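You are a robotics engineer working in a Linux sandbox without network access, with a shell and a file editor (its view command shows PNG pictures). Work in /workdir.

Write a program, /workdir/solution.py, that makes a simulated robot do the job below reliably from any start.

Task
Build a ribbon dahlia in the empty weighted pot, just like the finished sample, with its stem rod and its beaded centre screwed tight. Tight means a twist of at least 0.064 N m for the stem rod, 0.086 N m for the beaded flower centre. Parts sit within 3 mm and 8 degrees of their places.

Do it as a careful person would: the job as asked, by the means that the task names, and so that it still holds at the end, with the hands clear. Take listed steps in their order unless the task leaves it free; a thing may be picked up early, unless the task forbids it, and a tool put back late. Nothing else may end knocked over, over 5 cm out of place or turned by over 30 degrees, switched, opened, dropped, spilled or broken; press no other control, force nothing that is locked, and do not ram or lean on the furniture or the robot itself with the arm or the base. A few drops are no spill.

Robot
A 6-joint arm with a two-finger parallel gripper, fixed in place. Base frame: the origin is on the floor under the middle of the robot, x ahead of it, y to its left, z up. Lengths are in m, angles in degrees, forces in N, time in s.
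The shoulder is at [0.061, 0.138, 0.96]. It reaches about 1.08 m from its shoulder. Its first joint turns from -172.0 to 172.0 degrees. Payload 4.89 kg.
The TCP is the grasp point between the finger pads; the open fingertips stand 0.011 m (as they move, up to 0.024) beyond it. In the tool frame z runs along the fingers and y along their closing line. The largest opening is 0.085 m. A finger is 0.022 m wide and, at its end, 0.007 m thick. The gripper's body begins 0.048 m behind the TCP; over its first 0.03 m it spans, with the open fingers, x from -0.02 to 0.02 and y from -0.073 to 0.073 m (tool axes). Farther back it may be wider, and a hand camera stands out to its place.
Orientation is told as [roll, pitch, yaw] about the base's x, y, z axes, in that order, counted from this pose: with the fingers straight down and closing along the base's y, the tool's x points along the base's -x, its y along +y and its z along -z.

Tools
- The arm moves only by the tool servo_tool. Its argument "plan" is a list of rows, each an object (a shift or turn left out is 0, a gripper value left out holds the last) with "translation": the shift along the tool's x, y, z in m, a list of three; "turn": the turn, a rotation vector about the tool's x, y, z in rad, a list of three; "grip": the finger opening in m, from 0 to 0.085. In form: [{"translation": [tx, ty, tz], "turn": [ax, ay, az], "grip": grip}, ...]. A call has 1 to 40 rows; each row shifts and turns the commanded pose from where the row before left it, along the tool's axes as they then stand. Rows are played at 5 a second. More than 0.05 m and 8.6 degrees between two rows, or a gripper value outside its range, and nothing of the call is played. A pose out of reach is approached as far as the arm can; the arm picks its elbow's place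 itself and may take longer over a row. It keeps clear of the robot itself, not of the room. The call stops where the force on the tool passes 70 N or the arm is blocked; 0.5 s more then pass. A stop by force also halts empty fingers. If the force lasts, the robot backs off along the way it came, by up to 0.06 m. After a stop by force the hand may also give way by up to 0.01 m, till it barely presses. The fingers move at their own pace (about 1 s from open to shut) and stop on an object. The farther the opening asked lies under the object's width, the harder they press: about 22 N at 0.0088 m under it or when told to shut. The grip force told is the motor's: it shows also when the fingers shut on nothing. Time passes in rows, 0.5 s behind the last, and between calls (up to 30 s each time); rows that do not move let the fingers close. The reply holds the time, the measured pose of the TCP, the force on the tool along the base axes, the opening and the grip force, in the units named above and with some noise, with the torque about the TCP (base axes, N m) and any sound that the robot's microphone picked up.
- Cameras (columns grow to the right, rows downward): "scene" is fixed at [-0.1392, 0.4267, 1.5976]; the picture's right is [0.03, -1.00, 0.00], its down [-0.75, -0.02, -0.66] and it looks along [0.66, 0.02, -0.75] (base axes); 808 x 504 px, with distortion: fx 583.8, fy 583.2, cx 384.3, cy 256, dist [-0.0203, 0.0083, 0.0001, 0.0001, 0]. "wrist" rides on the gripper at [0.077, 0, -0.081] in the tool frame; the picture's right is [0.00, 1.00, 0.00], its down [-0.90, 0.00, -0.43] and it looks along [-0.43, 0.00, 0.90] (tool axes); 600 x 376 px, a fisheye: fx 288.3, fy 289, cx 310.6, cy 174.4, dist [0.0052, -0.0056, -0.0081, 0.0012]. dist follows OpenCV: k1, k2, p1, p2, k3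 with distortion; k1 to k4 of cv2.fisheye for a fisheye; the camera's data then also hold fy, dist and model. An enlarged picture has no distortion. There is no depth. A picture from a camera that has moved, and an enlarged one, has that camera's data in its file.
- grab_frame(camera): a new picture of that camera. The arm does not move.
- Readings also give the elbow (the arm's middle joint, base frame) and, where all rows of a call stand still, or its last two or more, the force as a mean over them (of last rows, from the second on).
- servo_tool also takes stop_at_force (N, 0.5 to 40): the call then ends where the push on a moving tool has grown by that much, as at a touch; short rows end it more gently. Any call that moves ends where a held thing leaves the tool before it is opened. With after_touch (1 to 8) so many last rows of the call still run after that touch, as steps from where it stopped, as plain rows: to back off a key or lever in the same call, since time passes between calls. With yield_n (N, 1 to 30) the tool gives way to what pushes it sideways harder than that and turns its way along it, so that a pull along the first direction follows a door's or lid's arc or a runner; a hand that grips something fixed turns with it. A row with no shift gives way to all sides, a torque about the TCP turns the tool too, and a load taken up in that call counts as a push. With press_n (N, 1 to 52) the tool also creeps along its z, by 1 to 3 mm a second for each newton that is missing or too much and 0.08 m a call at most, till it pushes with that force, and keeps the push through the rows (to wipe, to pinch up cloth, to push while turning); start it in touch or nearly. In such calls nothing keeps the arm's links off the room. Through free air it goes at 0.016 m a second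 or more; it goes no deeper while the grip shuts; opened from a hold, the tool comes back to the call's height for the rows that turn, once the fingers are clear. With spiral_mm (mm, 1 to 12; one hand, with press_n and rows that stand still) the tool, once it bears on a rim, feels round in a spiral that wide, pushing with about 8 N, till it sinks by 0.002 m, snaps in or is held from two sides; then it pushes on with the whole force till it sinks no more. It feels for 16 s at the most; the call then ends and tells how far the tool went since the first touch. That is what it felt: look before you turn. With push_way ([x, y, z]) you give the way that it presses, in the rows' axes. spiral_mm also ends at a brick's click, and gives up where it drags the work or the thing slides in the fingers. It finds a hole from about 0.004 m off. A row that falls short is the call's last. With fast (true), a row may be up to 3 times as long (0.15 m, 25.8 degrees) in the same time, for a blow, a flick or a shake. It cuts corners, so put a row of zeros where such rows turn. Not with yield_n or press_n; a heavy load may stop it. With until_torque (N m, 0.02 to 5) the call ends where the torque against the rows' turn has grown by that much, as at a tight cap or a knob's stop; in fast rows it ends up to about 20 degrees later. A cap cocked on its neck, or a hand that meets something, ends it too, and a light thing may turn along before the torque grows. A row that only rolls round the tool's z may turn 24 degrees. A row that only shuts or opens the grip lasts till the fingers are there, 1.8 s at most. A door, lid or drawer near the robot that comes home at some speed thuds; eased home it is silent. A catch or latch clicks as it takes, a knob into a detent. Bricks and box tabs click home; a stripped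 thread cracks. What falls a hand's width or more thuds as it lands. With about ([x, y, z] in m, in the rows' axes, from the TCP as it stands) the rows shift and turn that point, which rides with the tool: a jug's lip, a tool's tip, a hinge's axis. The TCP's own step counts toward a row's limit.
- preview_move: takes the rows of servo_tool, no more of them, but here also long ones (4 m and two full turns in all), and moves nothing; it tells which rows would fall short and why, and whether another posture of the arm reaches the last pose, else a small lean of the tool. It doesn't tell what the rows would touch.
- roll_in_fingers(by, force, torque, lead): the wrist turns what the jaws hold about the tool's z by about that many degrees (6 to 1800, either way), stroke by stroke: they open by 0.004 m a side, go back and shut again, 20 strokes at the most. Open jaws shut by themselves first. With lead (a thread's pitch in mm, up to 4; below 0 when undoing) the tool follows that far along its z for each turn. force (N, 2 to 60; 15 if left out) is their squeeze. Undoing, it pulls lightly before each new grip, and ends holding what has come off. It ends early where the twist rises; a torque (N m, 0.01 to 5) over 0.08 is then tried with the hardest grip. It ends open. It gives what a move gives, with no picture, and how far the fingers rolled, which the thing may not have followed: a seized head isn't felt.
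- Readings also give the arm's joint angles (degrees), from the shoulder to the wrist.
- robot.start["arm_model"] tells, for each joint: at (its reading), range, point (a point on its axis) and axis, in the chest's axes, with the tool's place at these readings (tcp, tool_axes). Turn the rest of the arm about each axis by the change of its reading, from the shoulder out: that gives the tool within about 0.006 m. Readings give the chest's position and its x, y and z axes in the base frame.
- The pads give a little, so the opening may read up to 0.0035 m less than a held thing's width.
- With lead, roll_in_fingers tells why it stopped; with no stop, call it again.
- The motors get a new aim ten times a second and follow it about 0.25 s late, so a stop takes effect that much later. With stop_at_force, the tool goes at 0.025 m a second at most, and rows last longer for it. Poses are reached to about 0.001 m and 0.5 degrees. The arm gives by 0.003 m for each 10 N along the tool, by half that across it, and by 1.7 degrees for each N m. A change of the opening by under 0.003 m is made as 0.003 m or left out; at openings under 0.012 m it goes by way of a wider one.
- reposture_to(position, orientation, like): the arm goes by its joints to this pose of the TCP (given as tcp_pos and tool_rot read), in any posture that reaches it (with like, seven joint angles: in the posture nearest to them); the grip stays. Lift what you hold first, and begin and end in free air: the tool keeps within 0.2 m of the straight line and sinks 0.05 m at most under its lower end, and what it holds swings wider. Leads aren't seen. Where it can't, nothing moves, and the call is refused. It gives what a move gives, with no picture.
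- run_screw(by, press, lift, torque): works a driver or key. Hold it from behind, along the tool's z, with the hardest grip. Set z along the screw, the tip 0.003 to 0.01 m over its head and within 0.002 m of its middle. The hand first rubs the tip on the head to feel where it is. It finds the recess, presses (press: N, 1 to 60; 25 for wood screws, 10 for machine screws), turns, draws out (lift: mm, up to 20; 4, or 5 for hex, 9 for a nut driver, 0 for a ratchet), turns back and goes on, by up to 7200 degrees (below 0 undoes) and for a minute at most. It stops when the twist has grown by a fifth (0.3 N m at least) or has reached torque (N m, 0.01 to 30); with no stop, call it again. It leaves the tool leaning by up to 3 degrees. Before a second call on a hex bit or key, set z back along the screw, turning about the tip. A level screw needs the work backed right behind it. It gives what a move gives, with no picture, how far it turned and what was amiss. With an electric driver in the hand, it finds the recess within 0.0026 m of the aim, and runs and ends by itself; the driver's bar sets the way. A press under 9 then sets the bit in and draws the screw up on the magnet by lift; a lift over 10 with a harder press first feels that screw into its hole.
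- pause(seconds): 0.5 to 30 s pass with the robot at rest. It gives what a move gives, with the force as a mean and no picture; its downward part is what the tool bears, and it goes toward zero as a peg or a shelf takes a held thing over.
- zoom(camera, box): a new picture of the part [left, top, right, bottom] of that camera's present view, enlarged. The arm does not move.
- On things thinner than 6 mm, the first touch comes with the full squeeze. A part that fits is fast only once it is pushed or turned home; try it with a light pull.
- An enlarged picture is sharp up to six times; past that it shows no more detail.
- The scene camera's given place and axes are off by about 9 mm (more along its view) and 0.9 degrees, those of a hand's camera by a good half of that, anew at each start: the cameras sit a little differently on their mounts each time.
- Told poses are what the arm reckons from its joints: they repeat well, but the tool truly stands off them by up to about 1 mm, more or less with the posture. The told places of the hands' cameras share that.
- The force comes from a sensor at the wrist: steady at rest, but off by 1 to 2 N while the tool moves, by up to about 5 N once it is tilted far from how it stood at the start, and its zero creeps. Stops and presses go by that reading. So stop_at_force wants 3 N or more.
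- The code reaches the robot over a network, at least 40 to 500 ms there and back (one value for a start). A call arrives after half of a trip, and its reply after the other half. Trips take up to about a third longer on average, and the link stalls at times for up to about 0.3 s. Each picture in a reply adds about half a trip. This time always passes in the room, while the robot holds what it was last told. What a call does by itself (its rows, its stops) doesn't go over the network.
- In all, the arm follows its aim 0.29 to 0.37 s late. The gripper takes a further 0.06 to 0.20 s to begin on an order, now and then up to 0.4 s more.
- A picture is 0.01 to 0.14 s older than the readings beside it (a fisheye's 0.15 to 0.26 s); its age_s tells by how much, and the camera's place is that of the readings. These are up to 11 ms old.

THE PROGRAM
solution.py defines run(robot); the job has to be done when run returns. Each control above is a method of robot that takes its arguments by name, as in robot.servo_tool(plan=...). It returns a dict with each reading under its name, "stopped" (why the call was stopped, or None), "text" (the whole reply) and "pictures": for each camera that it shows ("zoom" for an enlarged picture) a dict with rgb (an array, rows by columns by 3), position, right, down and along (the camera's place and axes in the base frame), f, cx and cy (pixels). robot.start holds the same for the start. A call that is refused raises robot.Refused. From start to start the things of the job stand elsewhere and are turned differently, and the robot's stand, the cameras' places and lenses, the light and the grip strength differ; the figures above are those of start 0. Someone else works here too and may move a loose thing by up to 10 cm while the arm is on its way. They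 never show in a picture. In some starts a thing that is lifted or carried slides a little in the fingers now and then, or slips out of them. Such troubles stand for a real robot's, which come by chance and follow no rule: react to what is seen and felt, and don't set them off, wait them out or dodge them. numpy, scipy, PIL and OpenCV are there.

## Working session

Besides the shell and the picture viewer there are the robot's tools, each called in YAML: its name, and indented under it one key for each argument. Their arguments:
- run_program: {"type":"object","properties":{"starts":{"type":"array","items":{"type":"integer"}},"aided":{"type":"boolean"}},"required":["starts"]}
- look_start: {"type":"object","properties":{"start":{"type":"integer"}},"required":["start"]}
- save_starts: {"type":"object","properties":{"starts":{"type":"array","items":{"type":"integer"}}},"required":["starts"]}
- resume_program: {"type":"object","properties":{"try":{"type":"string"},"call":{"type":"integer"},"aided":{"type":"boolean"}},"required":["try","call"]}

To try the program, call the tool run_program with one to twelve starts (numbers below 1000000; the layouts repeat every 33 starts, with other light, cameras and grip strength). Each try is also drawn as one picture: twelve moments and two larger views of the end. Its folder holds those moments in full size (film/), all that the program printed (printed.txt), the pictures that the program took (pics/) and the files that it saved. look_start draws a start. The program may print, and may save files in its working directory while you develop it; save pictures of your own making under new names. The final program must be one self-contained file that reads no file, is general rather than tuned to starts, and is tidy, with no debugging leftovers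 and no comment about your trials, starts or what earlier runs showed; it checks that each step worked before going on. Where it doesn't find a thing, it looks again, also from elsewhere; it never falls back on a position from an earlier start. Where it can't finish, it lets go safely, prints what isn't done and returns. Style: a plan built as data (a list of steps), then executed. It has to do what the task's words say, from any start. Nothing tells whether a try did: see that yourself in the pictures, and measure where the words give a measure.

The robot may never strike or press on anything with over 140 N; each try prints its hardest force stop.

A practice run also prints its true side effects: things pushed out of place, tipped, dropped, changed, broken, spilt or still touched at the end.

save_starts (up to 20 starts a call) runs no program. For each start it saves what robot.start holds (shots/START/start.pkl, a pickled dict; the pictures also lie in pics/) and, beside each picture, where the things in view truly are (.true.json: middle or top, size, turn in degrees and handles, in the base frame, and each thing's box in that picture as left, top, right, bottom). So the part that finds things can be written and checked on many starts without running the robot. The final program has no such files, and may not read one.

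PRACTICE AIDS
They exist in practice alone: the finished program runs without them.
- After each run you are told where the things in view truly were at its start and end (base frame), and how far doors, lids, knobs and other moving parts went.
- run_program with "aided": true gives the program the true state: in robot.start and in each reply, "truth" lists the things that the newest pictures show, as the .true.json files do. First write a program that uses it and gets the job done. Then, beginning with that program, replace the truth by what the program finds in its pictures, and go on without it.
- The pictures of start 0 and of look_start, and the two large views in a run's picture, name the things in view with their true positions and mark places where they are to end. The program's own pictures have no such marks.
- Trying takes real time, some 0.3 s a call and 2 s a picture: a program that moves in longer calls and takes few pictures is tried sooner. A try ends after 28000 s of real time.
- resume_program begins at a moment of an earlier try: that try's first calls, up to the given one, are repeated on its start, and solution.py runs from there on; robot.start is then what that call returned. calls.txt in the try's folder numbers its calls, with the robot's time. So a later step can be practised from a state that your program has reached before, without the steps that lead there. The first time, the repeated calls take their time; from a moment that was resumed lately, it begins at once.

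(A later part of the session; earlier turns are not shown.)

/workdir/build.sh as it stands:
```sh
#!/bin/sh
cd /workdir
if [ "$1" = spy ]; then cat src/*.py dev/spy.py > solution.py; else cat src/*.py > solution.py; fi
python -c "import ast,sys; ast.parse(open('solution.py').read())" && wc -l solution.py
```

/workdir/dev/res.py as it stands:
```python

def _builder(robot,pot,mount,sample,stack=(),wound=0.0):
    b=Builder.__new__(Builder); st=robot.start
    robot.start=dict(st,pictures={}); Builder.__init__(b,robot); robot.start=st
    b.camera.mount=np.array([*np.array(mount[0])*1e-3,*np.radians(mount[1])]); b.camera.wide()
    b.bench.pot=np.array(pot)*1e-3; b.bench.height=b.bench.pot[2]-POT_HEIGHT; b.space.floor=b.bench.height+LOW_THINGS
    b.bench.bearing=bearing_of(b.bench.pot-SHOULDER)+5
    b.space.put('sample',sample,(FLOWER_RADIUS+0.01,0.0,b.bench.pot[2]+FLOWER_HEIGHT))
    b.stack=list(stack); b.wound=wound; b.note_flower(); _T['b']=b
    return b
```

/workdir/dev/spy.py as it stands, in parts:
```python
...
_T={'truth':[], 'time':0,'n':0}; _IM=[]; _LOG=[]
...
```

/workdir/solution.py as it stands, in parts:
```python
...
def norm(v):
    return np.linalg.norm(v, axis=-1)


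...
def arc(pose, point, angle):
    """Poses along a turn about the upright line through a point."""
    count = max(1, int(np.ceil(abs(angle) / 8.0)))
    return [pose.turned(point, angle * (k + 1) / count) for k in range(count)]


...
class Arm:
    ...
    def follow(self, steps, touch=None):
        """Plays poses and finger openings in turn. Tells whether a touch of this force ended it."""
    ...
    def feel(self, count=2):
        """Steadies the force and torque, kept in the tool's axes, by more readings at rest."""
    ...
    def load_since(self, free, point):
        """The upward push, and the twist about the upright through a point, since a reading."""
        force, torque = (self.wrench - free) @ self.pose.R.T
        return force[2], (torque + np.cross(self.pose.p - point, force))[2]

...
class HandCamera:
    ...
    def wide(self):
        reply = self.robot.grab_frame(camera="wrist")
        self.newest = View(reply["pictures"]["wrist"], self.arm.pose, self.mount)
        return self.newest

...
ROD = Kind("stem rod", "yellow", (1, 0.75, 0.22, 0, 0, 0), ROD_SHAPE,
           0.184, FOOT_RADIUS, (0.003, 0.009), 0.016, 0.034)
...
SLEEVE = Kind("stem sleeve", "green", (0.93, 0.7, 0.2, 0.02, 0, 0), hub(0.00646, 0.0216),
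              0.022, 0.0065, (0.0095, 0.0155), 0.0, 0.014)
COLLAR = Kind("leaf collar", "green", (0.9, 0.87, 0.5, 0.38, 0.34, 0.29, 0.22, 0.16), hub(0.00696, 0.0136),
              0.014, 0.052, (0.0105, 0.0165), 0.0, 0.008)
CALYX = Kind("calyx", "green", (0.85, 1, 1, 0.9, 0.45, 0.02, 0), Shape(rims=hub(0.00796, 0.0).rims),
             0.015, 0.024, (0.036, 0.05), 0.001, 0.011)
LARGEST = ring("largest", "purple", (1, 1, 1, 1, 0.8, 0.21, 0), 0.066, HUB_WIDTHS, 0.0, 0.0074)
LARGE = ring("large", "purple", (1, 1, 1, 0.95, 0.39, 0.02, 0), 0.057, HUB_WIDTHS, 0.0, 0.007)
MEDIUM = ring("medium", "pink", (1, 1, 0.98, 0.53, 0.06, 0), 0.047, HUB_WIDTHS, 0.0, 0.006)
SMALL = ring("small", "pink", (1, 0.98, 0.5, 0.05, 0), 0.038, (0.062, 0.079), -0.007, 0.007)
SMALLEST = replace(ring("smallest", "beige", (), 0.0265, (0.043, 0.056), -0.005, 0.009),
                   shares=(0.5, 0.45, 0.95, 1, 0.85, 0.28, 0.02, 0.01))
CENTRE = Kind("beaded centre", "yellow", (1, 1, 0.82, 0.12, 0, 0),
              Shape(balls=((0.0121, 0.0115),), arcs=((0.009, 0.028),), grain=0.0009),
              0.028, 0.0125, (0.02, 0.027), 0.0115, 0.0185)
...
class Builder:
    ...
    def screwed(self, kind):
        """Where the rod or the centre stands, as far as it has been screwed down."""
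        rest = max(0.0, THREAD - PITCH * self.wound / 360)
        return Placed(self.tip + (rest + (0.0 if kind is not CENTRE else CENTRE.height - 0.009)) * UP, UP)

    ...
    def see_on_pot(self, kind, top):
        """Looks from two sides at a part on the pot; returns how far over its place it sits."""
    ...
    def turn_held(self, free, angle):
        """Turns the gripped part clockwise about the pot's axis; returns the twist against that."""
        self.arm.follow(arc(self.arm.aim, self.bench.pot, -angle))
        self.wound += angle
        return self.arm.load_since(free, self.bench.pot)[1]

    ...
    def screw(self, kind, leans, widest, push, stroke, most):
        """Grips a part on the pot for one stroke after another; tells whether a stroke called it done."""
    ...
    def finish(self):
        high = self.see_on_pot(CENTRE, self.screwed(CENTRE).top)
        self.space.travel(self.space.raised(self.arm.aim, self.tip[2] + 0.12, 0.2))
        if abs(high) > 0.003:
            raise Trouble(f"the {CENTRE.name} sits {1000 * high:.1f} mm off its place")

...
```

```bash
cd /workdir && cat src/d_outline.py src/e_colour.py dev/spy.py
```

```text
# --------------------------------------------------------------------------- outlines

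@dataclass(frozen=True)
class Shape:
    """The edges that a round thing shows. Depths count down from its top."""
    rims: tuple = ()        # whole circles: radius, depth
    arcs: tuple = ()        # circles that show only toward the eye: radius, depth
    sides: tuple = ()       # cylinders: radius, depth from, depth to
    balls: tuple = ()       # radius, depth
    shown: float = 180.0    # how far round the rims show, to either side of the eye
    grain: float = 0.0004   # the finest detail that is matched


def outline(shape, placed, eye):
    """Points on the visible edges, as offsets from the top, and the edges' directions."""
    axis, sight = placed.axis, eye - placed.top
    aside = sight - (sight @ axis) * axis
    near = unit(aside + 1e-9 * across(axis)[0])
    left = np.cross(axis, near)
    offsets, directions = [], []

    def circle(middle, radius, first, second, half_turn):
        count = int(np.clip(radius * half_turn / shape.grain * 0.8, 8, 60))
        angle = half_turn * (2 * (np.arange(count)[:, None] + 0.5) / count - 1)
        offsets.append(middle + radius * (np.cos(angle) * first + np.sin(angle) * second))
        directions.append(np.cos(angle) * second - np.sin(angle) * first)

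    for radius, depth in shape.rims:
        circle(-depth * axis, radius, near, left, np.radians(shape.shown))
    for radius, depth in shape.arcs:
        circle(-depth * axis, radius, near, left, np.radians(65))
    for radius, start, end in shape.sides:
        seen = (end - start) * norm(aside) / norm(sight)
        count = int(min(30, 0.4 * seen / shape.grain))
        lead = min(0.9, radius / max(norm(aside), 1e-9))
        for side in (-1, 1):
            edge = radius * (lead * near + side * np.sqrt(1 - lead ** 2) * left)
            offsets.append(edge - np.linspace(start, end, count)[:, None] * axis)
            directions.append(np.tile(axis, (count, 1)))
    for radius, depth in shape.balls:
        line_of_sight = unit(sight + depth * axis)
        circle(-depth * axis, radius, np.cross(line_of_sight, left), left, np.radians(140))
    return np.vstack(offsets), np.vstack(directions)


def drawn(shape, placed, view):
    """The outline in a picture: offsets from the top, pixels and the edges' normals."""
    offsets, directions = outline(shape, placed, view.eye)
    pixels = view.pixels(placed.top + offsets)
    along = unit(view.pixels(placed.top + offsets + 1e-5 * directions) - pixels)
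    return offsets, pixels, along[:, ::-1] * [1, -1]


def doubled(normals):
    """Directions with their angle doubled, so that opposite ones are alike."""
    x, y = normals[..., 0], normals[..., 1]
    return np.stack([x * x - y * y, 2 * x * y], axis=-1)


class EdgeMap:
    """The edges of an enlarged picture, at the grain of a shape that stands at a point."""

    def __init__(self, view, shape, point):
        self.view, self.shape = view, shape
        self.grain = max(1.0, shape.grain * view.scale(point))
        tones = np.sqrt(view.rgb.astype(np.float32) / 255)
        self.smooth = cv2.GaussianBlur(tones, (0, 0), max(0.8, 0.35 * self.grain))
        small = cv2.resize(self.smooth, None, fx=1 / self.grain, fy=1 / self.grain,
                           interpolation=cv2.INTER_AREA)
        slope = np.stack([cv2.Sobel(small, cv2.CV_32F, *order) / 8 for order in ((1, 0), (0, 1))], -1)
        power = (slope ** 2).sum(axis=(2, 3))
        faint = 3 * np.quantile(power, 0.3) + 4e-5
        self.field = (doubled(slope).sum(axis=2) / (power + faint)[..., None]).astype(np.float32)

    def shrunk(self, pixels):
        return (pixels + 0.5) / self.grain - 0.5

    def support(self, placed):
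        """How well the picture's edges run along the outline, from 0 to 1."""
        _, pixels, normals = drawn(self.shape, placed, self.view)
        found = sample(self.field, self.shrunk(pixels)[None])[0]
        return float(np.mean((found * doubled(normals)).sum(axis=1) * self.view.inside(pixels)))

    def matches(self, guess, reach):
        """The best few shifts of a guess across the picture, as support and ray to the top."""
        _, pixels, normals = drawn(self.shape, guess, self.view)
        top = self.view.pixels(guess.top)
        spots = np.rint((pixels - top) / self.grain).astype(int)
        low = spots.min(axis=0)
        stencil = np.zeros((*(spots.max(axis=0) - low + 1)[::-1], 2), np.float32)
        np.add.at(stencil, tuple((spots - low).T[::-1]), doubled(normals) / len(spots))
        span = int(np.ceil(reach * self.view.scale(guess.top) / self.grain))
        middle = np.rint(self.shrunk(top))
        corner = middle + low - span
        window = cv2.warpAffine(self.field, np.array([[1, 0, -corner[0]], [0, 1, -corner[1]]]),
                                (stencil.shape[1] + 2 * span, stencil.shape[0] + 2 * span))
        scores = cv2.matchTemplate(window, stencil, cv2.TM_CCORR)
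        found = []
        for _ in range(3):
            _, score, _, spot = cv2.minMaxLoc(scores)
            cv2.circle(scores, spot, 5, -1.0, -1)
            found.append((score, self.view.ray((middle + spot - span + 0.5) * self.grain - 0.5)))
        return found

    def edges_near(self, placed, reach):
        """For outline points: their offsets, the nearest edge pixels, normals and weights."""
        offsets, pixels, normals = drawn(self.shape, placed, self.view)
        steps = np.linspace(-reach, reach, 25) * self.grain
        spots = pixels[:, None] + steps[:, None] * normals[:, None]
        half = 0.25 * self.grain * normals[:, None]
        strength = norm(sample(self.smooth, spots + half) - sample(self.smooth, spots - half))
        peaks = (strength[:, 1:-1] >= strength[:, :-2]) & (strength[:, 1:-1] > strength[:, 2:])
        nearness = np.exp(-1.5 * (steps[1:-1] / steps[-1]) ** 2)
        best = np.argmax(np.sqrt(strength[:, 1:-1]) * peaks * nearness, axis=1)
        rows = np.arange(len(pixels))
        before, at, after = (strength[rows, best + k] for k in range(3))
        fine = 0.5 * (after - before) / np.maximum(2 * at - before - after, 1e-6)
        shift = steps[best + 1] + np.clip(fine, -0.5, 0.5) * (steps[1] - steps[0])
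        edges = pixels + shift[:, None] * normals
        weights = peaks[rows, best] * self.view.inside(edges) * at / (at + 0.01)
        return offsets, edges, normals, weights


def meeting_point(eyes, rays):
    """The point nearest to some rays, and by how much the farthest one misses it."""
    planes = [np.eye(3) - np.outer(ray, ray) for ray in rays]
    point = np.linalg.solve(sum(planes), sum(plane @ eye for plane, eye in zip(planes, eyes)))
    return point, max(norm(plane @ (point - eye)) for plane, eye in zip(planes, eyes))


def fitted(maps, placed, belief):
    """Draws an outline onto the edges of the pictures. belief gives misfits to what is known."""
    for reach in (2.5, 1.8, 1.2, 1.0):
        found = [edge_map.edges_near(placed, reach) for edge_map in maps]
        sideways = np.array(across(placed.axis))

        def moved(x):
            spin = rotation(x[3:] @ sideways)
            return Placed(placed.top + x[:3], spin @ placed.axis), spin

        def misfits(x):
            trial, spin = moved(x)
            parts = [belief(trial)]
            for edge_map, (offsets, edges, normals, weights) in zip(maps, found):
                gap = ((edge_map.view.pixels(trial.top + offsets @ spin.T) - edges) * normals).sum(axis=1)
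                gap = gap / (0.2 * reach * edge_map.grain)
                parts.append(weights * np.sign(gap) * np.sqrt(np.log1p(gap ** 2)))
            return np.concatenate(parts)

        placed = moved(least_squares(misfits, np.zeros(5), x_scale=[1e-3] * 3 + [0.05] * 2,
                                     max_nfev=12).x)[0]
    return placed


def near_to(guess, shift, angle):
    """A belief that a thing lies within about a shift and an angle of a guess."""
    return lambda placed: np.concatenate([(placed.top - guess.top) / shift,
                                          (placed.axis - guess.axis) / np.radians(angle)])


def locate(views, shape, guesses, reach, belief=None):
    """Finds a shape within reach of one of some guesses; returns its place and its support."""
    maps = [EdgeMap(view, shape, guesses[0].top) for view in views]
    eyes = [view.eye for view in views]
    trials = []
    for guess in guesses:
        for found in product(*(edge_map.matches(guess, reach) for edge_map in maps)):
            scores, rays = zip(*found)
            if len(views) == 1:
                top, miss = eyes[0] + rays[0] * norm(guess.top - eyes[0]), 0.0
            else:
                top, miss = meeting_point(eyes, rays)
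            if miss < 0.002 and norm(top - guess.top) < 2 * reach + 0.01:
                trials.append((np.mean(scores), Placed(top, guess.axis)))
    results, tried = [(-1.0, guesses[0], 0.0)], []
    for _, trial in sorted(trials, key=lambda entry: -entry[0]):
        if len(tried) < 4 and all(norm(trial.top - other.top) > 0.002
                                  or angle_between(trial.axis, other.axis) > 15 for other in tried):
            tried.append(trial)
            placed = fitted(maps, trial, belief or near_to(trial, 0.01, 15))
            support = float(np.mean([edge_map.support(placed) for edge_map in maps]))
            results.append((support - (0.02 * norm(belief(placed)) if belief else 0.0), placed, support))
    return max(results, key=lambda entry: entry[0])[1:]


def axes_round(axis, spread, step):
    """Directions about a step apart, within an angle of an axis, the nearest first."""
    first = across(axis)[0]
    axes = [axis]
    for tilt in np.arange(step, spread + 1e-6, step):
        count = int(np.ceil(360 * np.sin(np.radians(tilt)) / step))
        axes += [turn(axis, 360 * k / count) @ turn(first, tilt) @ axis for k in range(count)]
    return axes


def measured_mount(sightings, start):
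    """The camera's mount and a point's place, from pictures and the point's pixel in each."""
    def misfits(x):
        gaps = [(x[:3] - start) / 0.03, x[3:6] / 0.02, x[6:] / 0.03]
        for view, pixel in sightings:
            corrected = View(view.picture, view.tool, x[3:])
            gaps.append((corrected.pixels(x[:3]) - pixel) / (0.0003 * corrected.scale(x[:3])))
        return np.concatenate(gaps)

    fit = least_squares(misfits, np.concatenate([start, np.zeros(6)]), x_scale=0.001, loss="soft_l1")
    return fit.x[3:], fit.x[:3], 0.0003 * float(np.sqrt(np.mean(fit.fun[9:] ** 2)))


# --------------------------------------------------------------------------- colours

# Hue from and to, then saturation from and to, in a picture whose grey is balanced.
COLOURS = {"green": (100, 155, 0.22, 1.0), "purple": (250, 295, 0.35, 1.0),
           "pink": (320, 355, 0.2, 0.62), "beige": (37, 60, 0.15, 0.42),
           "yellow": (38, 58, 0.44, 1.0), "clay": (6, 25, 0.25, 0.62),
           "board": (175, 220, 0.07, 0.3), "any": (0, 360, 0.25, 1.0)}
BANDS = 0.001 * np.array([0, 5, 9, 13, 18, 24, 31, 39, 47, 56, 66, 76])
CELL = 0.0015
# How much brighter than they read the clipped channels of a pale, warm colour may be.
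OVEREXPOSURES = np.float32([(1, 1, 1), (1.15, 1, 1), (1.3, 1.22, 1.05)])


def grey_of(rgb):
    """The colour that light grey has in a picture."""
    some = rgb.reshape(-1, 3)[::7].astype(np.float32)
    darkest = some.min(axis=1)
    low, high = np.quantile(darkest, [0.6, 0.9])
    return np.median(some[(darkest >= low) & (darkest <= high)], axis=0)


class ColourMap:
    """Tells which colour a picture shows at places in the room."""

    def __init__(self, view, cast=None):
        self.view, self.masks = view, {}
        self.grey = grey_of(view.rgb)
        if cast is not None:
            self.grey = (cast * self.grey.mean() / cast.mean()).astype(np.float32)

    def mask(self, colour):
        if colour not in self.masks:
            first, last, pale, strong = COLOURS[colour]
            rgb = cv2.GaussianBlur(self.view.rgb.astype(np.float32), (0, 0), 0.8)
            clipped = (rgb > 247) & (rgb[..., :1] > 247) & (rgb.min(axis=2, keepdims=True) < 244)
            masks = [cv2.inRange(cv2.cvtColor(np.where(clipped, gains * rgb, rgb) / self.grey, cv2.COLOR_RGB2HSV),
                                 (first, pale, 0.16), (last, strong, 9.0)) for gains in OVEREXPOSURES]
            self.masks[colour] = np.any(masks, axis=0).astype(np.float32)
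        return self.masks[colour]

    def shows(self, colour, points):
        """For a grid of points: how far each has the colour, and whether it is in the picture."""
        pixels = self.view.pixels(points)
        seen = self.view.inside(pixels).astype(np.float32)
        return sample(self.mask(colour), pixels) * seen, seen

    def bands(self, colour, placed):
        """The colour's share in each ring-shaped band round a thing's axis."""
        first, second = across(placed.axis)
        angle = np.linspace(0, 2 * np.pi, 120, endpoint=False)[:, None]
        radii = np.linspace(BANDS[:-1], BANDS[1:], 9)[1::2].T.reshape(-1, 1, 1)
        mask, seen = self.shows(colour, placed.top + radii * (np.cos(angle) * first + np.sin(angle) * second))
        return mask.reshape(len(BANDS) - 1, -1).sum(axis=1) / (seen.reshape(len(BANDS) - 1, -1).sum(axis=1) + 1)

    def misfit(self, colour, shares, placed):
        """How far the bands round a thing are from having these shares."""
        return float(norm(self.bands(colour, placed)[:len(shares)] - shares) / norm(shares))

    def spots(self, colour, shares, middle, span):
        """Places on the level of a point, near it, where the bands have about these shares."""
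        steps = np.arange(-span, span, CELL)
        grid = middle + np.stack([*np.meshgrid(steps, steps), np.zeros((len(steps),) * 2)], axis=-1)
        mask, seen = self.shows(colour, grid)
        misfit = np.zeros_like(mask)
        for share, inner, outer in zip(shares, BANDS, BANDS[1:]):
            cells = np.arange(-int(outer / CELL), int(outer / CELL) + 1) * CELL
            radius = np.hypot(*np.meshgrid(cells, cells))
            band = ((radius >= inner) & (radius < outer)).astype(np.float32)
            band /= band.sum()
            found = cv2.filter2D(mask, -1, band, borderType=cv2.BORDER_CONSTANT)
            visible = cv2.filter2D(seen, -1, band, borderType=cv2.BORDER_CONSTANT)
            misfit += (found / np.maximum(visible, 0.5) - share) ** 2 + 0.03 * (1 - visible)
        misfit = np.sqrt(np.maximum(misfit, 0)) / norm(shares)
        best = (misfit == ndimage.minimum_filter(misfit, 15)) & (misfit < 0.55)
        return [(float(misfit[cell]), grid[cell]) for cell in zip(*np.nonzero(best))]

    def long_way(self, colour, placed, length):
        """The direction across a thing's axis in which its colour reaches farthest."""
        first, second = across(placed.axis)
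        angle = np.radians(np.arange(180))
        ways = np.cos(angle)[:, None] * first + np.sin(angle)[:, None] * second
        mask, _ = self.shows(colour, placed.top + np.linspace(-length, length, 60)[:, None, None] * ways)
        reach = ndimage.gaussian_filter1d(mask.sum(axis=0), 8, mode="wrap")
        return ways[np.argmax(reach)]


# ---- development harness
import time as _time, pickle as _pickle, traceback as _tb, sys as _sys
_T={'truth':[], 'time':0,'n':0}; _IM=[]; _LOG=[]
def _r(v,k=1e3,d=1): return (np.round(np.asarray(v)*k,d)+0).tolist()
class _Robot:
    def __init__(s,r): s.r=r; s.start=r.start; s.Refused=r.Refused
    def __getattr__(s,n):
        def f(**k):
            _T['n']+=1
            o=getattr(s.r,n)(**k)
            if o.get('truth'): _T['truth']=o['truth']
            if 'time' in o: _T['time']=o['time']
            for p in o.get('pictures',{}).values(): p['call']=_T['n']
            extra=[l for l in o['text'].split('\n') if 'sound' in l.lower() or 'heard' in l.lower()]
            st=o.get('stopped') or ''
            if 'as much as' in st and not extra: print('    [%d] touch'%_T['n'],o.get('tcp_pos'))
            elif st or extra: print('!! [%d t%.0f]'%(_T['n'],_T['time']),st[:110],extra,o.get('tcp_pos'),o.get('ft_force'),o.get('grip_width'))
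            return o
        return f
_locate=locate
def locate(views,shape,guesses,reach,belief=None):
    pl,su=_locate(views,shape,guesses,reach,belief)
    who=_sys._getframe(1).f_code.co_name
    if who=='seen_again': who=_sys._getframe(2).f_code.co_name
    tr=''
    if _T['truth']:
        t=min(_T['truth'],key=lambda t:norm((np.array(t['centre'])-pl.top)*[1,1,0.3]))
        tr='| %s d%s z%s tilt %s'%(t['name'][:12],_r((np.array(t['centre'])-pl.top)[:2]),t.get('foot_top_z'),t.get('tilt'))
    if who!='measure_mount' or su<0.75: print('   %3d %-11s c%d su %.2f top %s tilt %.1f off %s'%(len(_IM),who,_T['n'],su,_r(pl.top),pl.tilt,_r(pl.top-guesses[0].top)),tr)
    _LOG.append((who,[(v.picture['call'],v.tool.p,v.tool.R,v.eye,v.axes) for v in views],pl.top,pl.axis,su))
    for v in views:
        px=drawn(shape,pl,v)[1]; lo,hi=px.min(0),px.max(0); c=(lo+hi)/2; h=max((hi-lo).max()*0.6,0.016*v.scale(pl.top)); k=200/(2*h)
        M=np.array([[k,0,100-k*c[0]],[0,k,100-k*c[1]]]); im=cv2.warpAffine(cv2.GaussianBlur(v.rgb,(0,0),max(0.3,0.4/k)),M,(200,200))
        for p in px[::2]:
            q=np.clip(M@[*p,1],-1000,1000); cv2.circle(im,(int(q[0]*16),int(q[1]*16)),10,(0,255,255),-1,cv2.LINE_AA,4)
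        cv2.putText(im,'%d %s %.2f'%(len(_IM),who[:9],su),(2,12),0,0.42,(255,255,0),1,cv2.LINE_AA); _IM.append(im)
    return pl,su
def _wrap(cls,name,show):
    g=getattr(cls,name)
    def f(s,*a,**k):
        n=_T['n']; r=g(s,*a,**k); _T['took']=_T['n']-n; show(s,a,r); return r
    setattr(cls,name,f)
_wrap(Hand,'choose_grasp',lambda s,a,r:print('   grasp',a[0].name,'turned %.0f lean %d'%(r[0]-heading(a[1].placed.top),r[1])))
_wrap(Hand,'lift',lambda s,a,r:print('   lifted width',s.arm.width,'held',_r(s.held.top),_r(s.held.axis,1,2)))
_wrap(Hand,'check_hold',lambda s,a,r:r>0.002 and print('   hold moved %.1f'%(r*1e3),s.kind.name,'width',s.arm.width,'held',_r(s.held.top),_r(s.held.axis,1,2)))
_wrap(Bench,'measure_mount',lambda s,a,r:print('   mount',_r(s.camera.mount[:3]),_r(np.degrees(s.camera.mount[3:]),1,2),'pot',_r(s.pot),'bearing',s.bearing,{k:_r(v[0][:2],1,3) for k,v in s.space.things.items()}))
_wrap(Builder,'feel_for_rod',lambda s,a,r:print('   felt',r,'calls',_T['took'],'depth %.1f'%(1e3*s.depth()),_SP.pop(0) if _SP else '',_SP.clear() or ''))
_wrap(Builder,'slide_on',lambda s,a,r:a[0] is COLLAR and print('   leaves %.0f'%(s.leaves-90)))
PLAN=[replace(p,action=getattr(Builder,p.action.__name__) if p.action.__name__=='slide_on' else p.action) for p in PLAN]
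_SP=[]
_wrap(Builder,'side_push',lambda s,a,r:_SP.append('%.1f@%.0f'%(norm(r),bearing_of(r))))
def _eased(s,a,r): print('   eased d%.0f'%(1e3*s.depth()),' '.join(_SP)); _SP.clear()
_wrap(Builder,'ease',_eased)
_wrap(Builder,'holds_fast',lambda s,a,r:print('   fast',r,'calls',_T['took'],'depth %.1f'%(1e3*s.depth())))
_TW=[]
_wrap(Builder,'turn_held',lambda s,a,r:_TW.append('%.0f:%.0f/%.0f'%(a[1],r*1e3,s.arm.load_since(a[0],s.bench.pot)[0])+('(%s)'%_flower(s).split()[0][4:-2] if a[1]>30 and _flower(s) else '')))
def _flush(s,a,r):
    if _TW: print('   twists to %.0f'%s.wound,' '.join(_TW)); _TW.clear()
_wrap(Builder,'screw',_flush)
def _flower(b):
    if b.bench.pot is None: return ''
    return ' '.join('%s:%s'%(t['name'].split()[-1][:3],t.get('yaw')) for t in _T['truth'] if norm((np.array(t['centre'])-b.bench.pot)[:2])<0.01 and t['name'].split()[-1] in('pot','rod','collar'))
def _announce(step):
    def f(b,*d):
        _T['b']=b; print('== %s (call %d, t %.0f)'%(step.name,_T['n'],_T['time']),_flower(b)); step.action(b,*d)
    return Step(step.name,f,step.details)
PLAN=[_announce(s) for s in PLAN]
_run=run
def run(robot):
    import builtins, io
    out=open('log.txt','w'); _p=builtins.print; short=[]
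    def pr(*a,**k):
        line_=' '.join(str(x) for x in a); out.write(line_+'\n'); out.flush()
        if not line_.startswith((' ','==')): _p('c%d'%_T['n'],line_[:140])
    globals()['print']=pr
    try: _run(_Robot(robot))
    except Exception: pr(' '+_tb.format_exc()); _p(_tb.format_exc()[-600:])
    _pickle.dump(_LOG,open('log.pkl','wb'))
    for n in range(0,len(_IM),60):
        ims=_IM[n:n+60]; ims+=[ims[0]*0]*(-len(ims)%10)
        cv2.imwrite('fits%d.jpg'%(n//60),np.vstack([np.hstack(ims[i:i+10]) for i in range(0,len(ims),10)])[:,:,::-1])
```

```bash
cd /workdir && for r in runs/031_start4*; do echo "## $r $(wc -l < $r/calls.txt)"; grep -E "mount \[|== (stand|screw|tighten|set|look|slide the stem sleeve)|twists" $r/log.txt | cut -c1-420; done | head -120
```

```text
## runs/031_start429 812
   mount [9.4, -1.4, -2.4] [0.05, -0.16, -0.11] pot [597.6, 477.8, 812.3] bearing 43.75 {'sample': [0.868, 0.528], 'rod': [0.881, 0.246], 'flower': [0.598, 0.478]}
== stand the stem rod in the pot (call 33, t 54) pot:-46.0
== screw the stem rod down (call 69, t 146) pot:-47.0 rod:-155.0
   twists to 2100 280:-6/3(-47) 280:25/4(-48) 280:10/4(-48) 280:1/2(-49) 280:16/4(-49) 280:11/5(-49) 280:15/3(-49) 140:40/3(-49)
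== tighten the stem rod (call 148, t 343) pot:-49.0 rod:-171.0
   twists to 2154 8:41/9 8:49/8 8:71/7 3:108/7 3:97/7 3:101/7 3:125/7 3:100/6 3:154/7 3:81/7 3:126/7 3:144/6 3:186/7
== slide the stem sleeve on the rod (call 173, t 380) pot:-49.0 rod:136.0
== slide the stem sleeve on the rod (call 277, t 538) pot:-49.0 col:-32.0 rod:136.0
== set the beaded centre on the rod (call 627, t 1078) pot:-49.0 col:61.0 col:-32.0 rod:136.0
== screw the beaded centre down (call 662, t 1143) pot:-53.0 col:57.0 col:-36.0 rod:132.0
   twists to 2060 280:30/-4(-53) 280:-6/4(-54) 280:-32/4(-53) 280:15/4(-53) 280:24/5(-54) 280:40/4(-54) 280:-12/4(-54) 100:35/4(-54)
== tighten the beaded centre (call 741, t 1340) pot:-54.0 col:56.0 col:-37.0 rod:131.0
   twists to 2369 8:-9/14 8:11/14 8:-18/11 8:12/12 8:-7/11 8:-20/11 8:-8/11 8:-18/11 8:-9/11 8:3/11 8:-6/11 8:-9/10 8:-19/10 8:-9/11 8:-18/11 8:3/11 8:-16/11 8:6/11 8:13/11 8:6/11 8:-26/11 8:-7/11 8:3/11 8:-16/11 8:2/11 8:-7/11 8:2/12 8:13/12 8:-7/11 8:2/11 8:-7/11 8:0/12 8:40/12 8:50/11 8:70/10 8:85/12 3:96/11 3:95/11 3:126/11 3:155/12 3:146/12 3:185/11 3:195/11
== look the flower over and clear the hand (call 807, t 1437) pot:-55.0 col:42.0 col:-52.0 rod:116.0
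## runs/031_start432 758
   mount [-0.8, -2.5, 8.1] [-0.28, 0.09, -0.35] pot [632.8, 550.8, 812.0] bearing 46.0 {'sample': [0.869, 0.562], 'rod': [0.891, 0.279], 'flower': [0.633, 0.551]}
== stand the stem rod in the pot (call 33, t 49) pot:-58.0
== screw the stem rod down (call 71, t 136) pot:-60.0 rod:-165.0
   twists to 2100 280:27/4(-60) 280:24/4(-61) 280:19/3(-61) 280:14/3(-61) 280:20/3(-61) 280:14/4(-61) 280:4/6(-61) 140:10/4(-61)
== tighten the stem rod (call 150, t 321) pot:-61.0 rod:180.0
   twists to 2144 8:64/8 3:101/8 3:88/8 3:110/8 3:64/8 3:108/8 3:135/8 3:96/7 3:129/8 3:106/8 3:105/7 3:131/7 3:191/7
== slide the stem sleeve on the rod (call 176, t 356) pot:-61.0 rod:135.0
== slide the stem sleeve on the rod (call 257, t 476) pot:-61.0 col:-45.0 rod:135.0
== set the beaded centre on the rod (call 594, t 945) pot:-61.0 col:-45.0 col:28.0 rod:135.0
== screw the beaded centre down (call 635, t 1009) pot:-62.0 col:-46.0 col:28.0 rod:134.0
   twists to 2060 280:35/6(-62) 280:20/3(-63) 280:14/3(-63) 280:8/6(-63) 280:11/4(-63) 280:12/4(-63) 280:28/4(-63) 100:30/4(-63)
== tighten the beaded centre (call 713, t 1192) pot:-63.0 col:-47.0 col:26.0 rod:133.0
   twists to 2211 8:0/11 8:10/11 8:11/10 8:-9/11 8:11/9 8:11/9 8:11/10 8:1/10 8:1/10 8:11/10 8:10/9 8:21/10 8:61/10 3:51/8 3:51/10 3:50/9 8:91/10 3:91/9 3:80/10 3:90/10 3:120/9 3:89/10 3:110/9 3:130/9 3:139/9 3:159/9 3:159/9
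== look the flower over and clear the hand (call 753, t 1242) pot:-64.0 col:-71.0 col:2.0 rod:109.0
## runs/031_start433 840
   mount [3.1, 2.3, -11.0] [0.18, -0.19, 0.0] pot [597.0, 662.0, 812.6] bearing 56.25 {'sample': [0.82, 0.698], 'rod': [0.841, 0.392], 'flower': [0.597, 0.662]}
== stand the stem rod in the pot (call 33, t 49) pot:-56.0
== screw the stem rod down (call 70, t 133) pot:-57.0 rod:-109.0
   twists to 2100 210:20/7(-57) 280:21/5(-57) 280:5/4(-57) 280:15/5(-57) 280:16/4(-57) 280:-3/3(-57) 280:25/4(-57) 210:15/5(-57)
== tighten the stem rod (call 146, t 316) pot:-57.0 rod:166.0
   twists to 2171 8:0/10 8:61/11 3:-1/11 8:58/11 3:44/10 8:-2/10 8:51/9 3:4/8 8:92/10 3:37/10 8:243/9 3:340/9
== slide the stem sleeve on the rod (call 171, t 349) pot:-57.0 rod:99.0
== slide the stem sleeve on the rod (call 259, t 478) pot:-57.0 col:136.0 rod:99.0
== set the beaded centre on the rod (call 679, t 1029) pot:-57.0 col:136.0 col:44.0 rod:99.0
== screw the beaded centre down (call 721, t 1087) pot:-58.0 col:136.0 col:43.0 rod:99.0
   twists to 2060 140:46/7(-58) 280:15/5(-58) 280:-0/4(-58) 280:25/3(-58) 280:-6/3(-58) 280:29/3(-58) 280:14/2(-58) 240:14/4(-58)
== tighten the beaded centre (call 797, t 1273) pot:-58.0 col:135.0 col:43.0 rod:98.0
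   twists to 2197 8:2/10 8:13/11 8:2/10 8:3/10 8:4/10 8:14/10 8:13/11 8:13/11 8:23/10 8:3/10 8:13/11 8:43/10 8:64/10 3:65/11 3:77/9 3:58/11 3:96/11 3:99/10 3:116/10 3:64/11 3:152/11 3:148/11 3:166/11 3:157/11
== look the flower over and clear the hand (call 835, t 1320) pot:-68.0 col:125.0 col:33.0 rod:88.0
## runs/031_start435 831
   mount [-1.0, 0.3, -3.2] [0.48, 0.58, -1.03] pot [619.6, 606.2, 813.7] bearing 50.0 {'sample': [0.808, 0.661], 'rod': [0.897, 0.354], 'flower': [0.62, 0.606]}
== stand the stem rod in the pot (call 33, t 48) pot:-58.0
== stand the stem rod in the pot (call 48, t 97) pot:-58.0
== screw the stem rod down (call 85, t 156) pot:-60.0 rod:162.0
   twists to 2100 270:-14/7(-60) 280:-0/6(-60) 280:19/3(-60) 280:15/5(-60) 280:6/6(-60) 280:5/4(-60) 280:15/5(-60) 150:30/4(-60)
== tighten the stem rod (call 163, t 338) pot:-60.0 rod:137.0
   twists to 2169 8:59/10 3:77/10 3:70/12 3:38/10 8:56/9 3:52/11 3:69/9 3:13/10 8:103/8 3:79/10 3:123/10 3:68/9 3:98/10 3:86/7 3:142/8 3:99/7 3:168/7 3:147/8
== slide the stem sleeve on the rod (call 197, t 380) pot:-60.0 rod:72.0
== slide the stem sleeve on the rod (call 297, t 514) pot:-60.0 col:-86.0 rod:72.0
== set the beaded centre on the rod (call 677, t 1003) pot:-60.0 col:-86.0 col:4.0 rod:72.0
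== screw the beaded centre down (call 715, t 1064) pot:-60.0 col:-86.0 col:4.0 rod:72.0
   twists to 2060 280:23/5(-61) 280:-5/3(-60) 280:5/3(-60) 280:20/4(-60) 280:9/4(-60) 280:15/4(-60) 280:33/4(-60) 100:15/4(-60)
== tighten the beaded centre (call 791, t 1243) pot:-60.0 col:-86.0 col:3.0 rod:71.0
   twists to 2188 8:7/10 8:6/11 8:6/10 8:14/10 8:14/10 8:14/10 8:24/10 8:14/10 8:34/10 8:13/11 8:23/11 8:43/11 8:73/11 3:72/11 3:91/11 3:102/11 3:103/11 3:121/11 3:120/10 3:152/11 3:161/10
== look the flower over and clear the hand (call 826, t 1287) pot:-61.0 col:-90.0 col:-1.0 rod:67.0
## runs/031_start439 715
   mount [-3.2, 3.5, 0.5] [0.43, -0.02, 0.01] pot [677.1, 524.2, 813.0] bearing 46.25 {'sample': [0.908, 0.589], 'rod': [0.945, 0.268], 'flower': [0.677, 0.524]}
== stand the stem rod in the pot (call 33, t 47) pot:-34.0
== screw the stem rod down (call 71, t 133) pot:-35.0 rod:-133.0
   twists to 2100 250:68/3(-35) 280:4/6(-35) 280:10/3(-35) 280:10/2(-35) 280:14/4(-35) 280:-5/4(-35) 280:0/4(-35) 170:10/4(-35)
== tighten the stem rod (call 151, t 316) pot:-35.0 rod:-172.0
   twists to 2168 8:-12/10 8:-15/9 8:-6/8 8:-31/8 8:-13/8 8:41/8 8:79/8 3:149/8 3:88/8 3:165/8 3:146/8
== slide the stem sleeve on the rod (call 176, t 347) pot:-35.0 rod:122.0
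== slide the stem sleeve on the rod (call 250, t 453) pot:-35.0 col:-46.0 rod:122.0
== set the beaded centre on the rod (call 549, t 855) pot:-35.0 col:-46.0 col:46.0 rod:122.0
== screw the beaded centre down (call 587, t 914) pot:-36.0 col:-47.0 col:45.0 rod:121.0
   twists to 2060 280:21/6(-36) 280:20/5(-36) 280:4/5(-37) 280:10/4(-37) 280:22/3(-37) 280:11/3(-37) 280:-0/6(-37) 100:-5/4(-37)
== tighten the beaded centre (call 672, t 1099) pot:-37.0 col:-47.0 col:45.0 rod:121.0
   twists to 2195 8:15/10 8:25/10 8:15/11 8:14/9 8:14/10 8:15/10 8:24/10 8:16/9 8:15/8 8:15/8 8:35/8 8:65/8 3:64/8 3:85/8 3:86/8 3:95/8 3:105/8 3:94/8 3:115/8 3:105/9 3:125/8 3:125/8 3:145/8 3:165/8 3:155/8
== look the flower over and clear the hand (call 710, t 1144) pot:-37.0 col:-56.0 col:36.0 rod:112.0
## runs/031_start440 786
   mount [-4.6, -3.1, 2.3] [-0.21, -0.26, 0.22] pot [633.2, 548.4, 812.5] bearing 44.0 {'sample': [0.846, 0.612], 'rod': [0.877, 0.249], 'flower': [0.633, 0.548]}
== stand the stem rod in the pot (call 33, t 45) pot:-58.0
== screw the stem rod down (call 68, t 127) pot:-59.0 rod:-166.0
   twists to 2100 280:9/3(-59) 280:15/4(-60) 280:20/4(-60) 280:9/3(-60) 280:31/4(-60) 280:20/2(-60) 280:5/3(-60) 140:31/5(-60)
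== tighten the stem rod (call 145, t 302) pot:-60.0 rod:176.0
   twists to 2147 8:85/12 3:39/11 8:-20/10 8:114/10 3:99/10 3:78/9 3:37/10 8:210/10 3:153/9
== slide the stem sleeve on the rod (call 167, t 330) pot:-60.0 rod:128.0
== slide the stem sleeve on the rod (call 264, t 455) pot:-60.0 col:-35.0 rod:128.0
== set the beaded centre on the rod (call 620, t 916) pot:-60.0 col:-35.0 col:70.0 rod:128.0
== screw the beaded centre down (call 655, t 973) pot:-59.0 col:-34.0 col:71.0 rod:130.0
   twists to 2060 280:2/3(-60) 280:25/4(-59) 280:14/3(-59) 280:30/4(-59) 280:-4/5(-60) 280:31/4(-60) 280:35/3(-60) 100:14/4(-60)
== tighten the beaded centre (call 739, t 1154) pot:-60.0 col:-35.0 col:70.0 rod:129.0
   twists to 2203 8:-0/10 8:-0/9 8:1/10 8:-10/10 8:-0/11 8:-10/10 8:-1/10 8:0/10 8:20/11 8:1/11 8:11/10 8:51/10 3:51/10 3:71/11 3:51/10 3:61/10 3:41/10 8:91/10 3:91/8 3:91/8 3:101/8 3:121/8 3:141/9 3:121/9 3:151/7 3:181/9
== look the flower over and clear the hand (call 781, t 1202) pot:-60.0 col:-52.0 col:52.0 rod:111.0
## runs/031_start441 801
   mount [-1.1, -0.5, -1.1] [0.21, 0.86, 0.21] pot [594.4, 592.9, 812.8] bearing 47.5 {'sample': [0.838, 0.632], 'rod': [0.903, 0.327], 'flower': [0.594, 0.593]}
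== stand the stem rod in the pot (call 33, t 50) pot:-54.0
== screw the stem rod down (call 73, t 141) pot:-53.0 rod:-164.0
   twists to 2100 280:8/5(-54) 280:16/4(-54) 280:-10/5(-54) 280:15/4(-54) 280:45/5(-54) 280:25/3(-54) 280:0/6(-54) 140:-10/5(-54)
== tighten the stem rod (call 153, t 328) pot:-54.0 rod:177.0
   twists to 2231 8:-38/10 8:6/11 8:-23/11 8:-9/11 8:-67/11 8:-34/11 8:-34/11 8:15/10 8:125/10 3:24/10 8:59/10 3:98/11 3:23/8 8:64/10 3:92/11 3:27/9 8:78/9 3:128/11 3:72/11 3:183/11 8:333/8 3:271/9
== slide the stem sleeve on the rod (call 199, t 389) pot:-62.0 rod:107.0
== slide the stem sleeve on the rod (call 217, t 418) pot:-62.0 rod:107.0
== slide the stem sleeve on the rod (call 285, t 525) pot:-62.0 col:-48.0 rod:107.0
== set the beaded centre on the rod (call 641, t 1017) pot:-62.0 col:-49.0 col:19.0 rod:107.0
== screw the beaded centre down (call 677, t 1078) pot:-63.0 col:-49.0 col:18.0 rod:106.0
   twists to 2060 280:-21/3(-62) 280:11/4(-63) 280:5/6(-63) 280:20/5(-63) 280:30/3(-63) 280:34/5(-63) 280:25/4(-63) 100:30/4(-63)
== tighten the beaded centre (call 760, t 1268) pot:-63.0 col:-50.0 col:18.0 rod:106.0
   twists to 2189 8:5/11 8:5/11 8:14/11 8:-4/11 8:36/11 8:25/12 8:15/11 8:-5/11 8:25/11 8:16/11 8:35/9 8:65/9 3:56/9 3:55/9 3:66/8 3:85/8 3:107/9 3:95/9 3:126/9 3:157/9 3:148/9 3:175/8 3:195/9
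== look the flower over and clear the hand (call 796, t 1314) pot:-63.0 col:-50.0 col:18.0 rod:105.0
## runs/031_start442 747
   mount [5.8, 0.1, 0.1] [0.0, 0.26, -0.45] pot [549.2, 622.2, 810.9] bearing 50.75 {'sample': [0.759, 0.685], 'rod': [0.83, 0.34], 'flower': [0.549, 0.622]}
== stand the stem rod in the pot (call 33, t 49) pot:-46.0
== screw the stem rod down (call 69, t 136) pot:-47.0 rod:-154.0
   twists to 2100 280:21/3(-47) 280:1/3(-47) 280:5/3(-47) 280:11/4(-47) 280:35/4(-48) 280:10/5(-48) 280:-0/3(-48) 140:21/4(-48)
== tighten the stem rod (call 146, t 317) pot:-48.0 rod:-157.0
   twists to 2234 8:44/10 8:93/10 3:6/9 8:87/10 3:60/9 3:41/8 8:28/9 8:30/9 8:-74/9 8:34/9 8:13/8 8:92/8 3:26/8 8:13/6 8:50/8 3:19/8 8:2/8 8:7/7 1:57/9 8:70/9 3:154/9 3:171/9
== slide the stem sleeve on the rod (call 192, t 377) pot:-51.0 rod:116.0
== slide the stem sleeve on the rod (call 260, t 482) pot:-51.0 col:-45.0 rod:116.0
== set the beaded centre on the rod (call 586, t 940) pot:-51.0 col:-137.0 col:-45.0 rod:116.0
== screw the beaded centre down (call 624, t 1003) pot:-52.0 col:-138.0 col:-46.0 rod:115.0
   twists to 2060 280:19/6(-52) 280:-6/4(-52) 280:21/3(-52) 280:15/6(-52) 280:25/3(-53) 280:5/4(-53) 280:9/5(-53) 100:30/5(-53)
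== tighten the beaded centre (call 704, t 1186) pot:-53.0 col:-138.0 col:-47.0 rod:114.0
```

```bash
cd /workdir && ls shots | head -5; ls shots/0 shots/0/pics; python - <<'E'
import json,glob
f=glob.glob('shots/0/pics/*scene*.true.json')[0]
d=json.load(open(f))
for t in (d if isinstance(d,list) else d.get('things',d)): print(json.dumps(t)[:400])
E
```

```text
0
1
10
11
12
shots/0:
pics
start.pkl

shots/0/pics:
000_scene.json
000_scene.png
000_scene.true.json
000_wrist.json
000_wrist.png
000_wrist.true.json
{"name": "weighted pot", "centre": [0.598, 0.478, 0.786], "size": [0.106, 0.106, 0.052], "yaw": -46.0, "tilt": 0, "foot_top_z": [0.76, 0.812], "box": [338, 220, 396, 276]}
{"name": "stem sleeve", "centre": [0.611, 0.31, 0.789], "size": [0.013, 0.013, 0.022], "yaw": -38.0, "tilt": 0, "foot_top_z": [0.778, 0.8], "box": [452, 239, 460, 251]}
{"name": "leaf collar", "centre": [0.714, 0.215, 0.785], "size": [0.104, 0.024, 0.014], "yaw": -38.0, "tilt": 0, "foot_top_z": [0.778, 0.792], "box": [486, 196, 515, 224]}
{"name": "stem sleeve", "centre": [0.651, 0.279, 0.789], "size": [0.013, 0.013, 0.022], "yaw": -38.0, "tilt": 0, "foot_top_z": [0.778, 0.8], "box": [467, 225, 475, 236]}
{"name": "leaf collar", "centre": [0.791, 0.215, 0.785], "size": [0.104, 0.024, 0.014], "yaw": -38.0, "tilt": 0, "foot_top_z": [0.778, 0.792], "box": [481, 172, 510, 197]}
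{"name": "calyx", "centre": [0.42, 0.52, 0.785], "size": [0.048, 0.042, 0.015], "yaw": -47.0, "tilt": 0, "foot_top_z": [0.778, 0.793], "box": [325, 315, 351, 338]}
{"name": "largest petal ring", "centre": [0.282, 0.732, 0.785], "size": [0.132, 0.126, 0.013], "yaw": -124.0, "tilt": 0, "foot_top_z": [0.778, 0.791], "box": [152, 363, 237, 437]}
{"name": "large petal ring", "centre": [0.473, 0.6, 0.787], "size": [0.114, 0.108, 0.018], "yaw": -47.0, "tilt": 0, "foot_top_z": [0.778, 0.796], "box": [262, 275, 327, 325]}
{"name": "medium petal ring", "centre": [0.691, 0.369, 0.789], "size": [0.093, 0.095, 0.022], "yaw": -38.0, "tilt": 0, "foot_top_z": [0.778, 0.8], "box": [400, 196, 447, 229]}
{"name": "small petal ring", "centre": [0.79, 0.303, 0.79], "size": [0.076, 0.076, 0.024], "yaw": -38.0, "tilt": 0, "foot_top_z": [0.778, 0.802], "box": [438, 167, 473, 191]}
{"name": "smallest petal ring", "centre": [0.334, 0.548, 0.779], "size": [0.051, 0.053, 0.022], "yaw": 51.0, "tilt": 55, "foot_top_z": [0.75, 0.808], "box": [305, 360, 334, 392]}
{"name": "stem rod", "centre": [0.879, 0.246, 0.862], "size": [0.019, 0.019, 0.184], "yaw": -38.0, "tilt": 0, "foot_top_z": [0.77, 0.954], "box": [474, 90, 490, 162]}
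{"name": "beaded flower centre", "centre": [0.801, 0.148, 0.792], "size": [0.025, 0.025, 0.028], "yaw": -38.0, "tilt": 0, "foot_top_z": [0.778, 0.806], "box": [522, 172, 535, 187]}
{"name": "stem parts board", "centre": [0.744, 0.276, 0.769], "size": [0.31, 0.19, 0.018], "yaw": -38.0, "tilt": 0, "foot_top_z": [0.76, 0.778], "box": [387, 148, 545, 273]}
```

View /workdir/runs/031_start441/film.png

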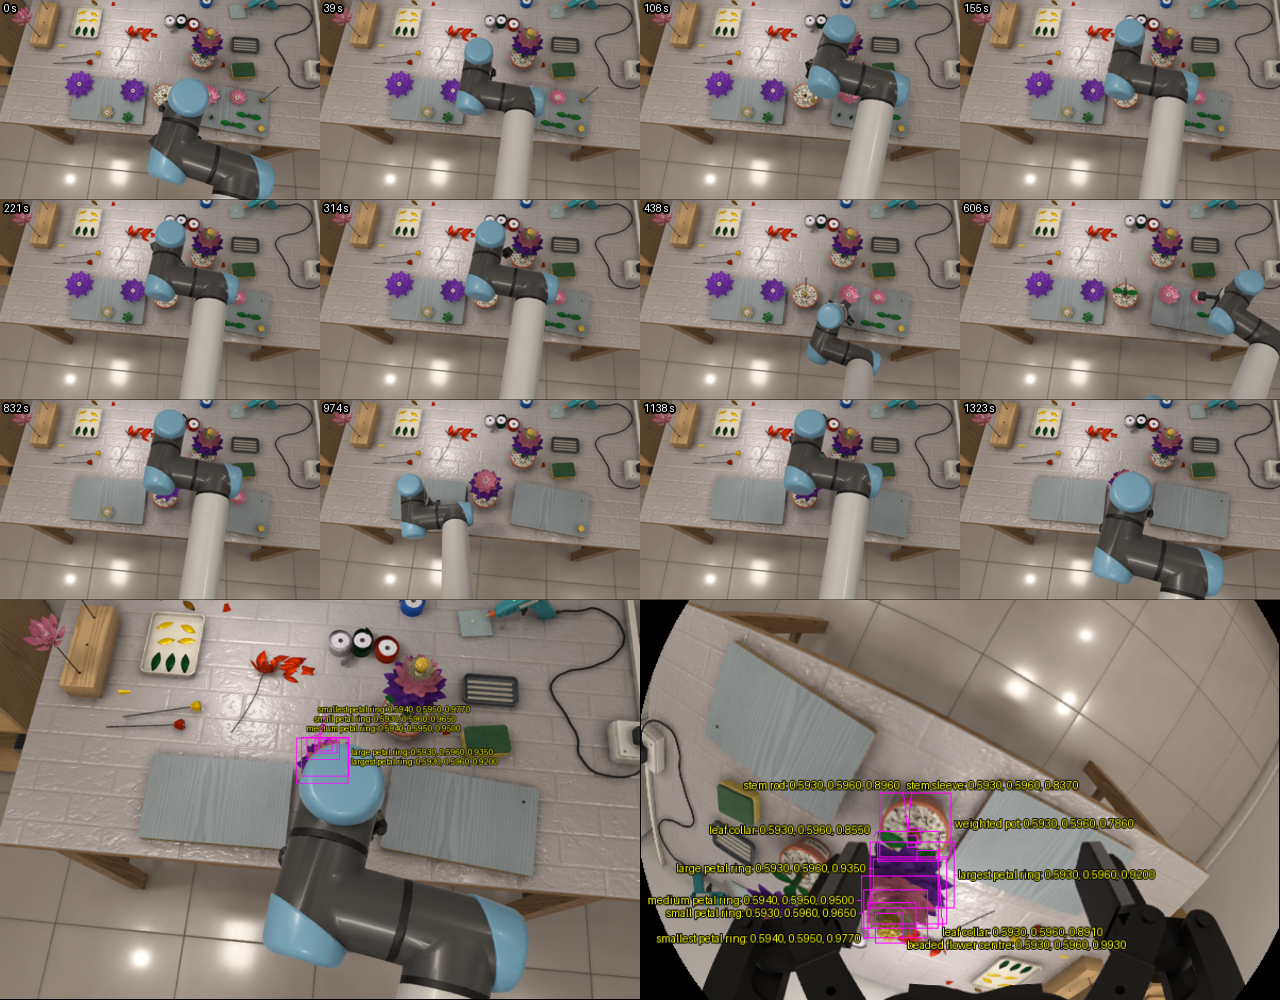

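```bash
cd /workdir && ./build.sh spy && cat dev/res.py >> solution.py && cat >> solution.py <<'E'

def _run(robot):
    b=_builder(robot,[632.8,550.8,812.0],([-0.8,-2.5,8.1],[-0.28,0.09,-0.35]),np.array([0.869,0.562,0]),
               [ROD,SLEEVE,COLLAR,SLEEVE,COLLAR,CALYX,LARGEST,LARGE,MEDIUM,SMALL,SMALLEST,CENTRE],2200)
    b.see_on_pot(CENTRE,b.screwed(CENTRE).top)
    def yaws():
        return ' '.join('%s:%s'%(t['name'].split()[-1][:3],t.get('yaw')) for t in _T['truth'] if norm((np.array(t['centre'])-b.bench.pot)[:2])<0.01 and t['name'].split()[-1] in('pot','rod','centre'))
    def stroke(free,angle):
        b.turn_held(free,0.0) if False else None
        b.camera.wide(); print('start',yaws())
        out=[]
        for k in range(14):
            b.arm.follow(arc(b.arm.aim,b.bench.pot,1.5)); b.arm.feel(1); out.append('%.0f'%(1e3*b.arm.load_since(free,b.bench.pot)[1]))
        b.camera.wide(); print('undo',' '.join(out),yaws())
        for rep in range(4):
            out=[]
            for k in range(8):
                b.arm.follow(arc(b.arm.aim,b.bench.pot,-4)); out.append('%.0f'%(1e3*b.arm.load_since(free,b.bench.pot)[1]))
            b.camera.wide(); print('do',' '.join(out),yaws())
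        return True
    b.screw(CENTRE,(0,5,10),110,11.0,stroke,100)
    b.finish()
E
tail -2 runs/031_start432/calls.txt
```

```text
1800 solution.py
757 1248.5 s zoom
758 1251.2 s servo_tool
```

resume_program:
  try: "031_start432"
  call: 758
  aided: true

```text
start 432: the program ran to its end; ended at 1352 s after 92 calls; force stops 0; side effects: none; picture: runs/033_start432/film.png
truly, at the start (base frame, m): weighted pot middle [0.632, 0.552, 0.786], turned -58.0 degrees; stem sleeve middle [0.642, 0.398, 0.789], turned -50.0 degrees; leaf collar middle [0.724, 0.284, 0.785], turned -50.0 degrees; stem sleeve middle [0.674, 0.36, 0.789], turned -50.0 degrees; leaf collar middle [0.8, 0.27, 0.785], turned -50.0 degrees; calyx middle [0.406, 0.562, 0.785], turned 129.0 degrees; largest petal ring middle [0.31, 0.798, 0.785], turned -14.0 degrees; large petal ring middle [0.513, 0.669, 0.787], turned -25.0 degrees; medium petal ring middle [0.732, 0.44, 0.789], turned -50.0 degrees; small petal ring middle [0.816, 0.356, 0.79], turned -50.0 degrees; smallest petal ring middle [0.362, 0.653, 0.789], turned -47.0 degrees; stem rod middle [0.892, 0.282, 0.862], turned -50.0 degrees; beaded flower centre middle [0.796, 0.201, 0.792], turned -50.0 degrees
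truly, at the end (base frame, m): weighted pot middle [0.637, 0.552, 0.786], turned -76.0 degrees; stem sleeve middle [0.637, 0.552, 0.837], turned -73.0 degrees; leaf collar middle [0.637, 0.552, 0.855], turned -84.0 degrees; leaf collar middle [0.637, 0.551, 0.891], turned -11.0 degrees; largest petal ring middle [0.637, 0.551, 0.92], turned -82.0 degrees; large petal ring middle [0.637, 0.552, 0.935], turned -76.0 degrees; medium petal ring middle [0.637, 0.55, 0.95], turned -80.0 degrees; small petal ring middle [0.637, 0.551, 0.965], turned -75.0 degrees; smallest petal ring middle [0.636, 0.55, 0.977], turned -110.0 degrees; stem rod middle [0.637, 0.552, 0.896], turned 96.0 degrees; beaded flower centre middle [0.637, 0.552, 0.993], turned 10.0 degrees; stem parts board middle [0.765, 0.339, 0.769], turned -50.0 degrees
c19 start pot:-64.0 rod:109.0 cen:70.0
c48 undo -40 -29 -29 -30 -29 -39 -29 -29 -19 -28 0 -29 -38 -28 pot:-63.0 rod:125.0 cen:89.0
c57 do 82 82 111 101 182 232 282 263 pot:-64.0 rod:109.0 cen:59.0
c66 do 302 312 241 312 292 232 252 382 pot:-65.0 rod:108.0 cen:47.0
c75 do 402 382 362 332 283 203 272 233 pot:-69.0 rod:104.0 cen:37.0
c84 do 181 371 361 50 50 40 40 31 pot:-76.0 rod:96.0 cen:10.0
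```

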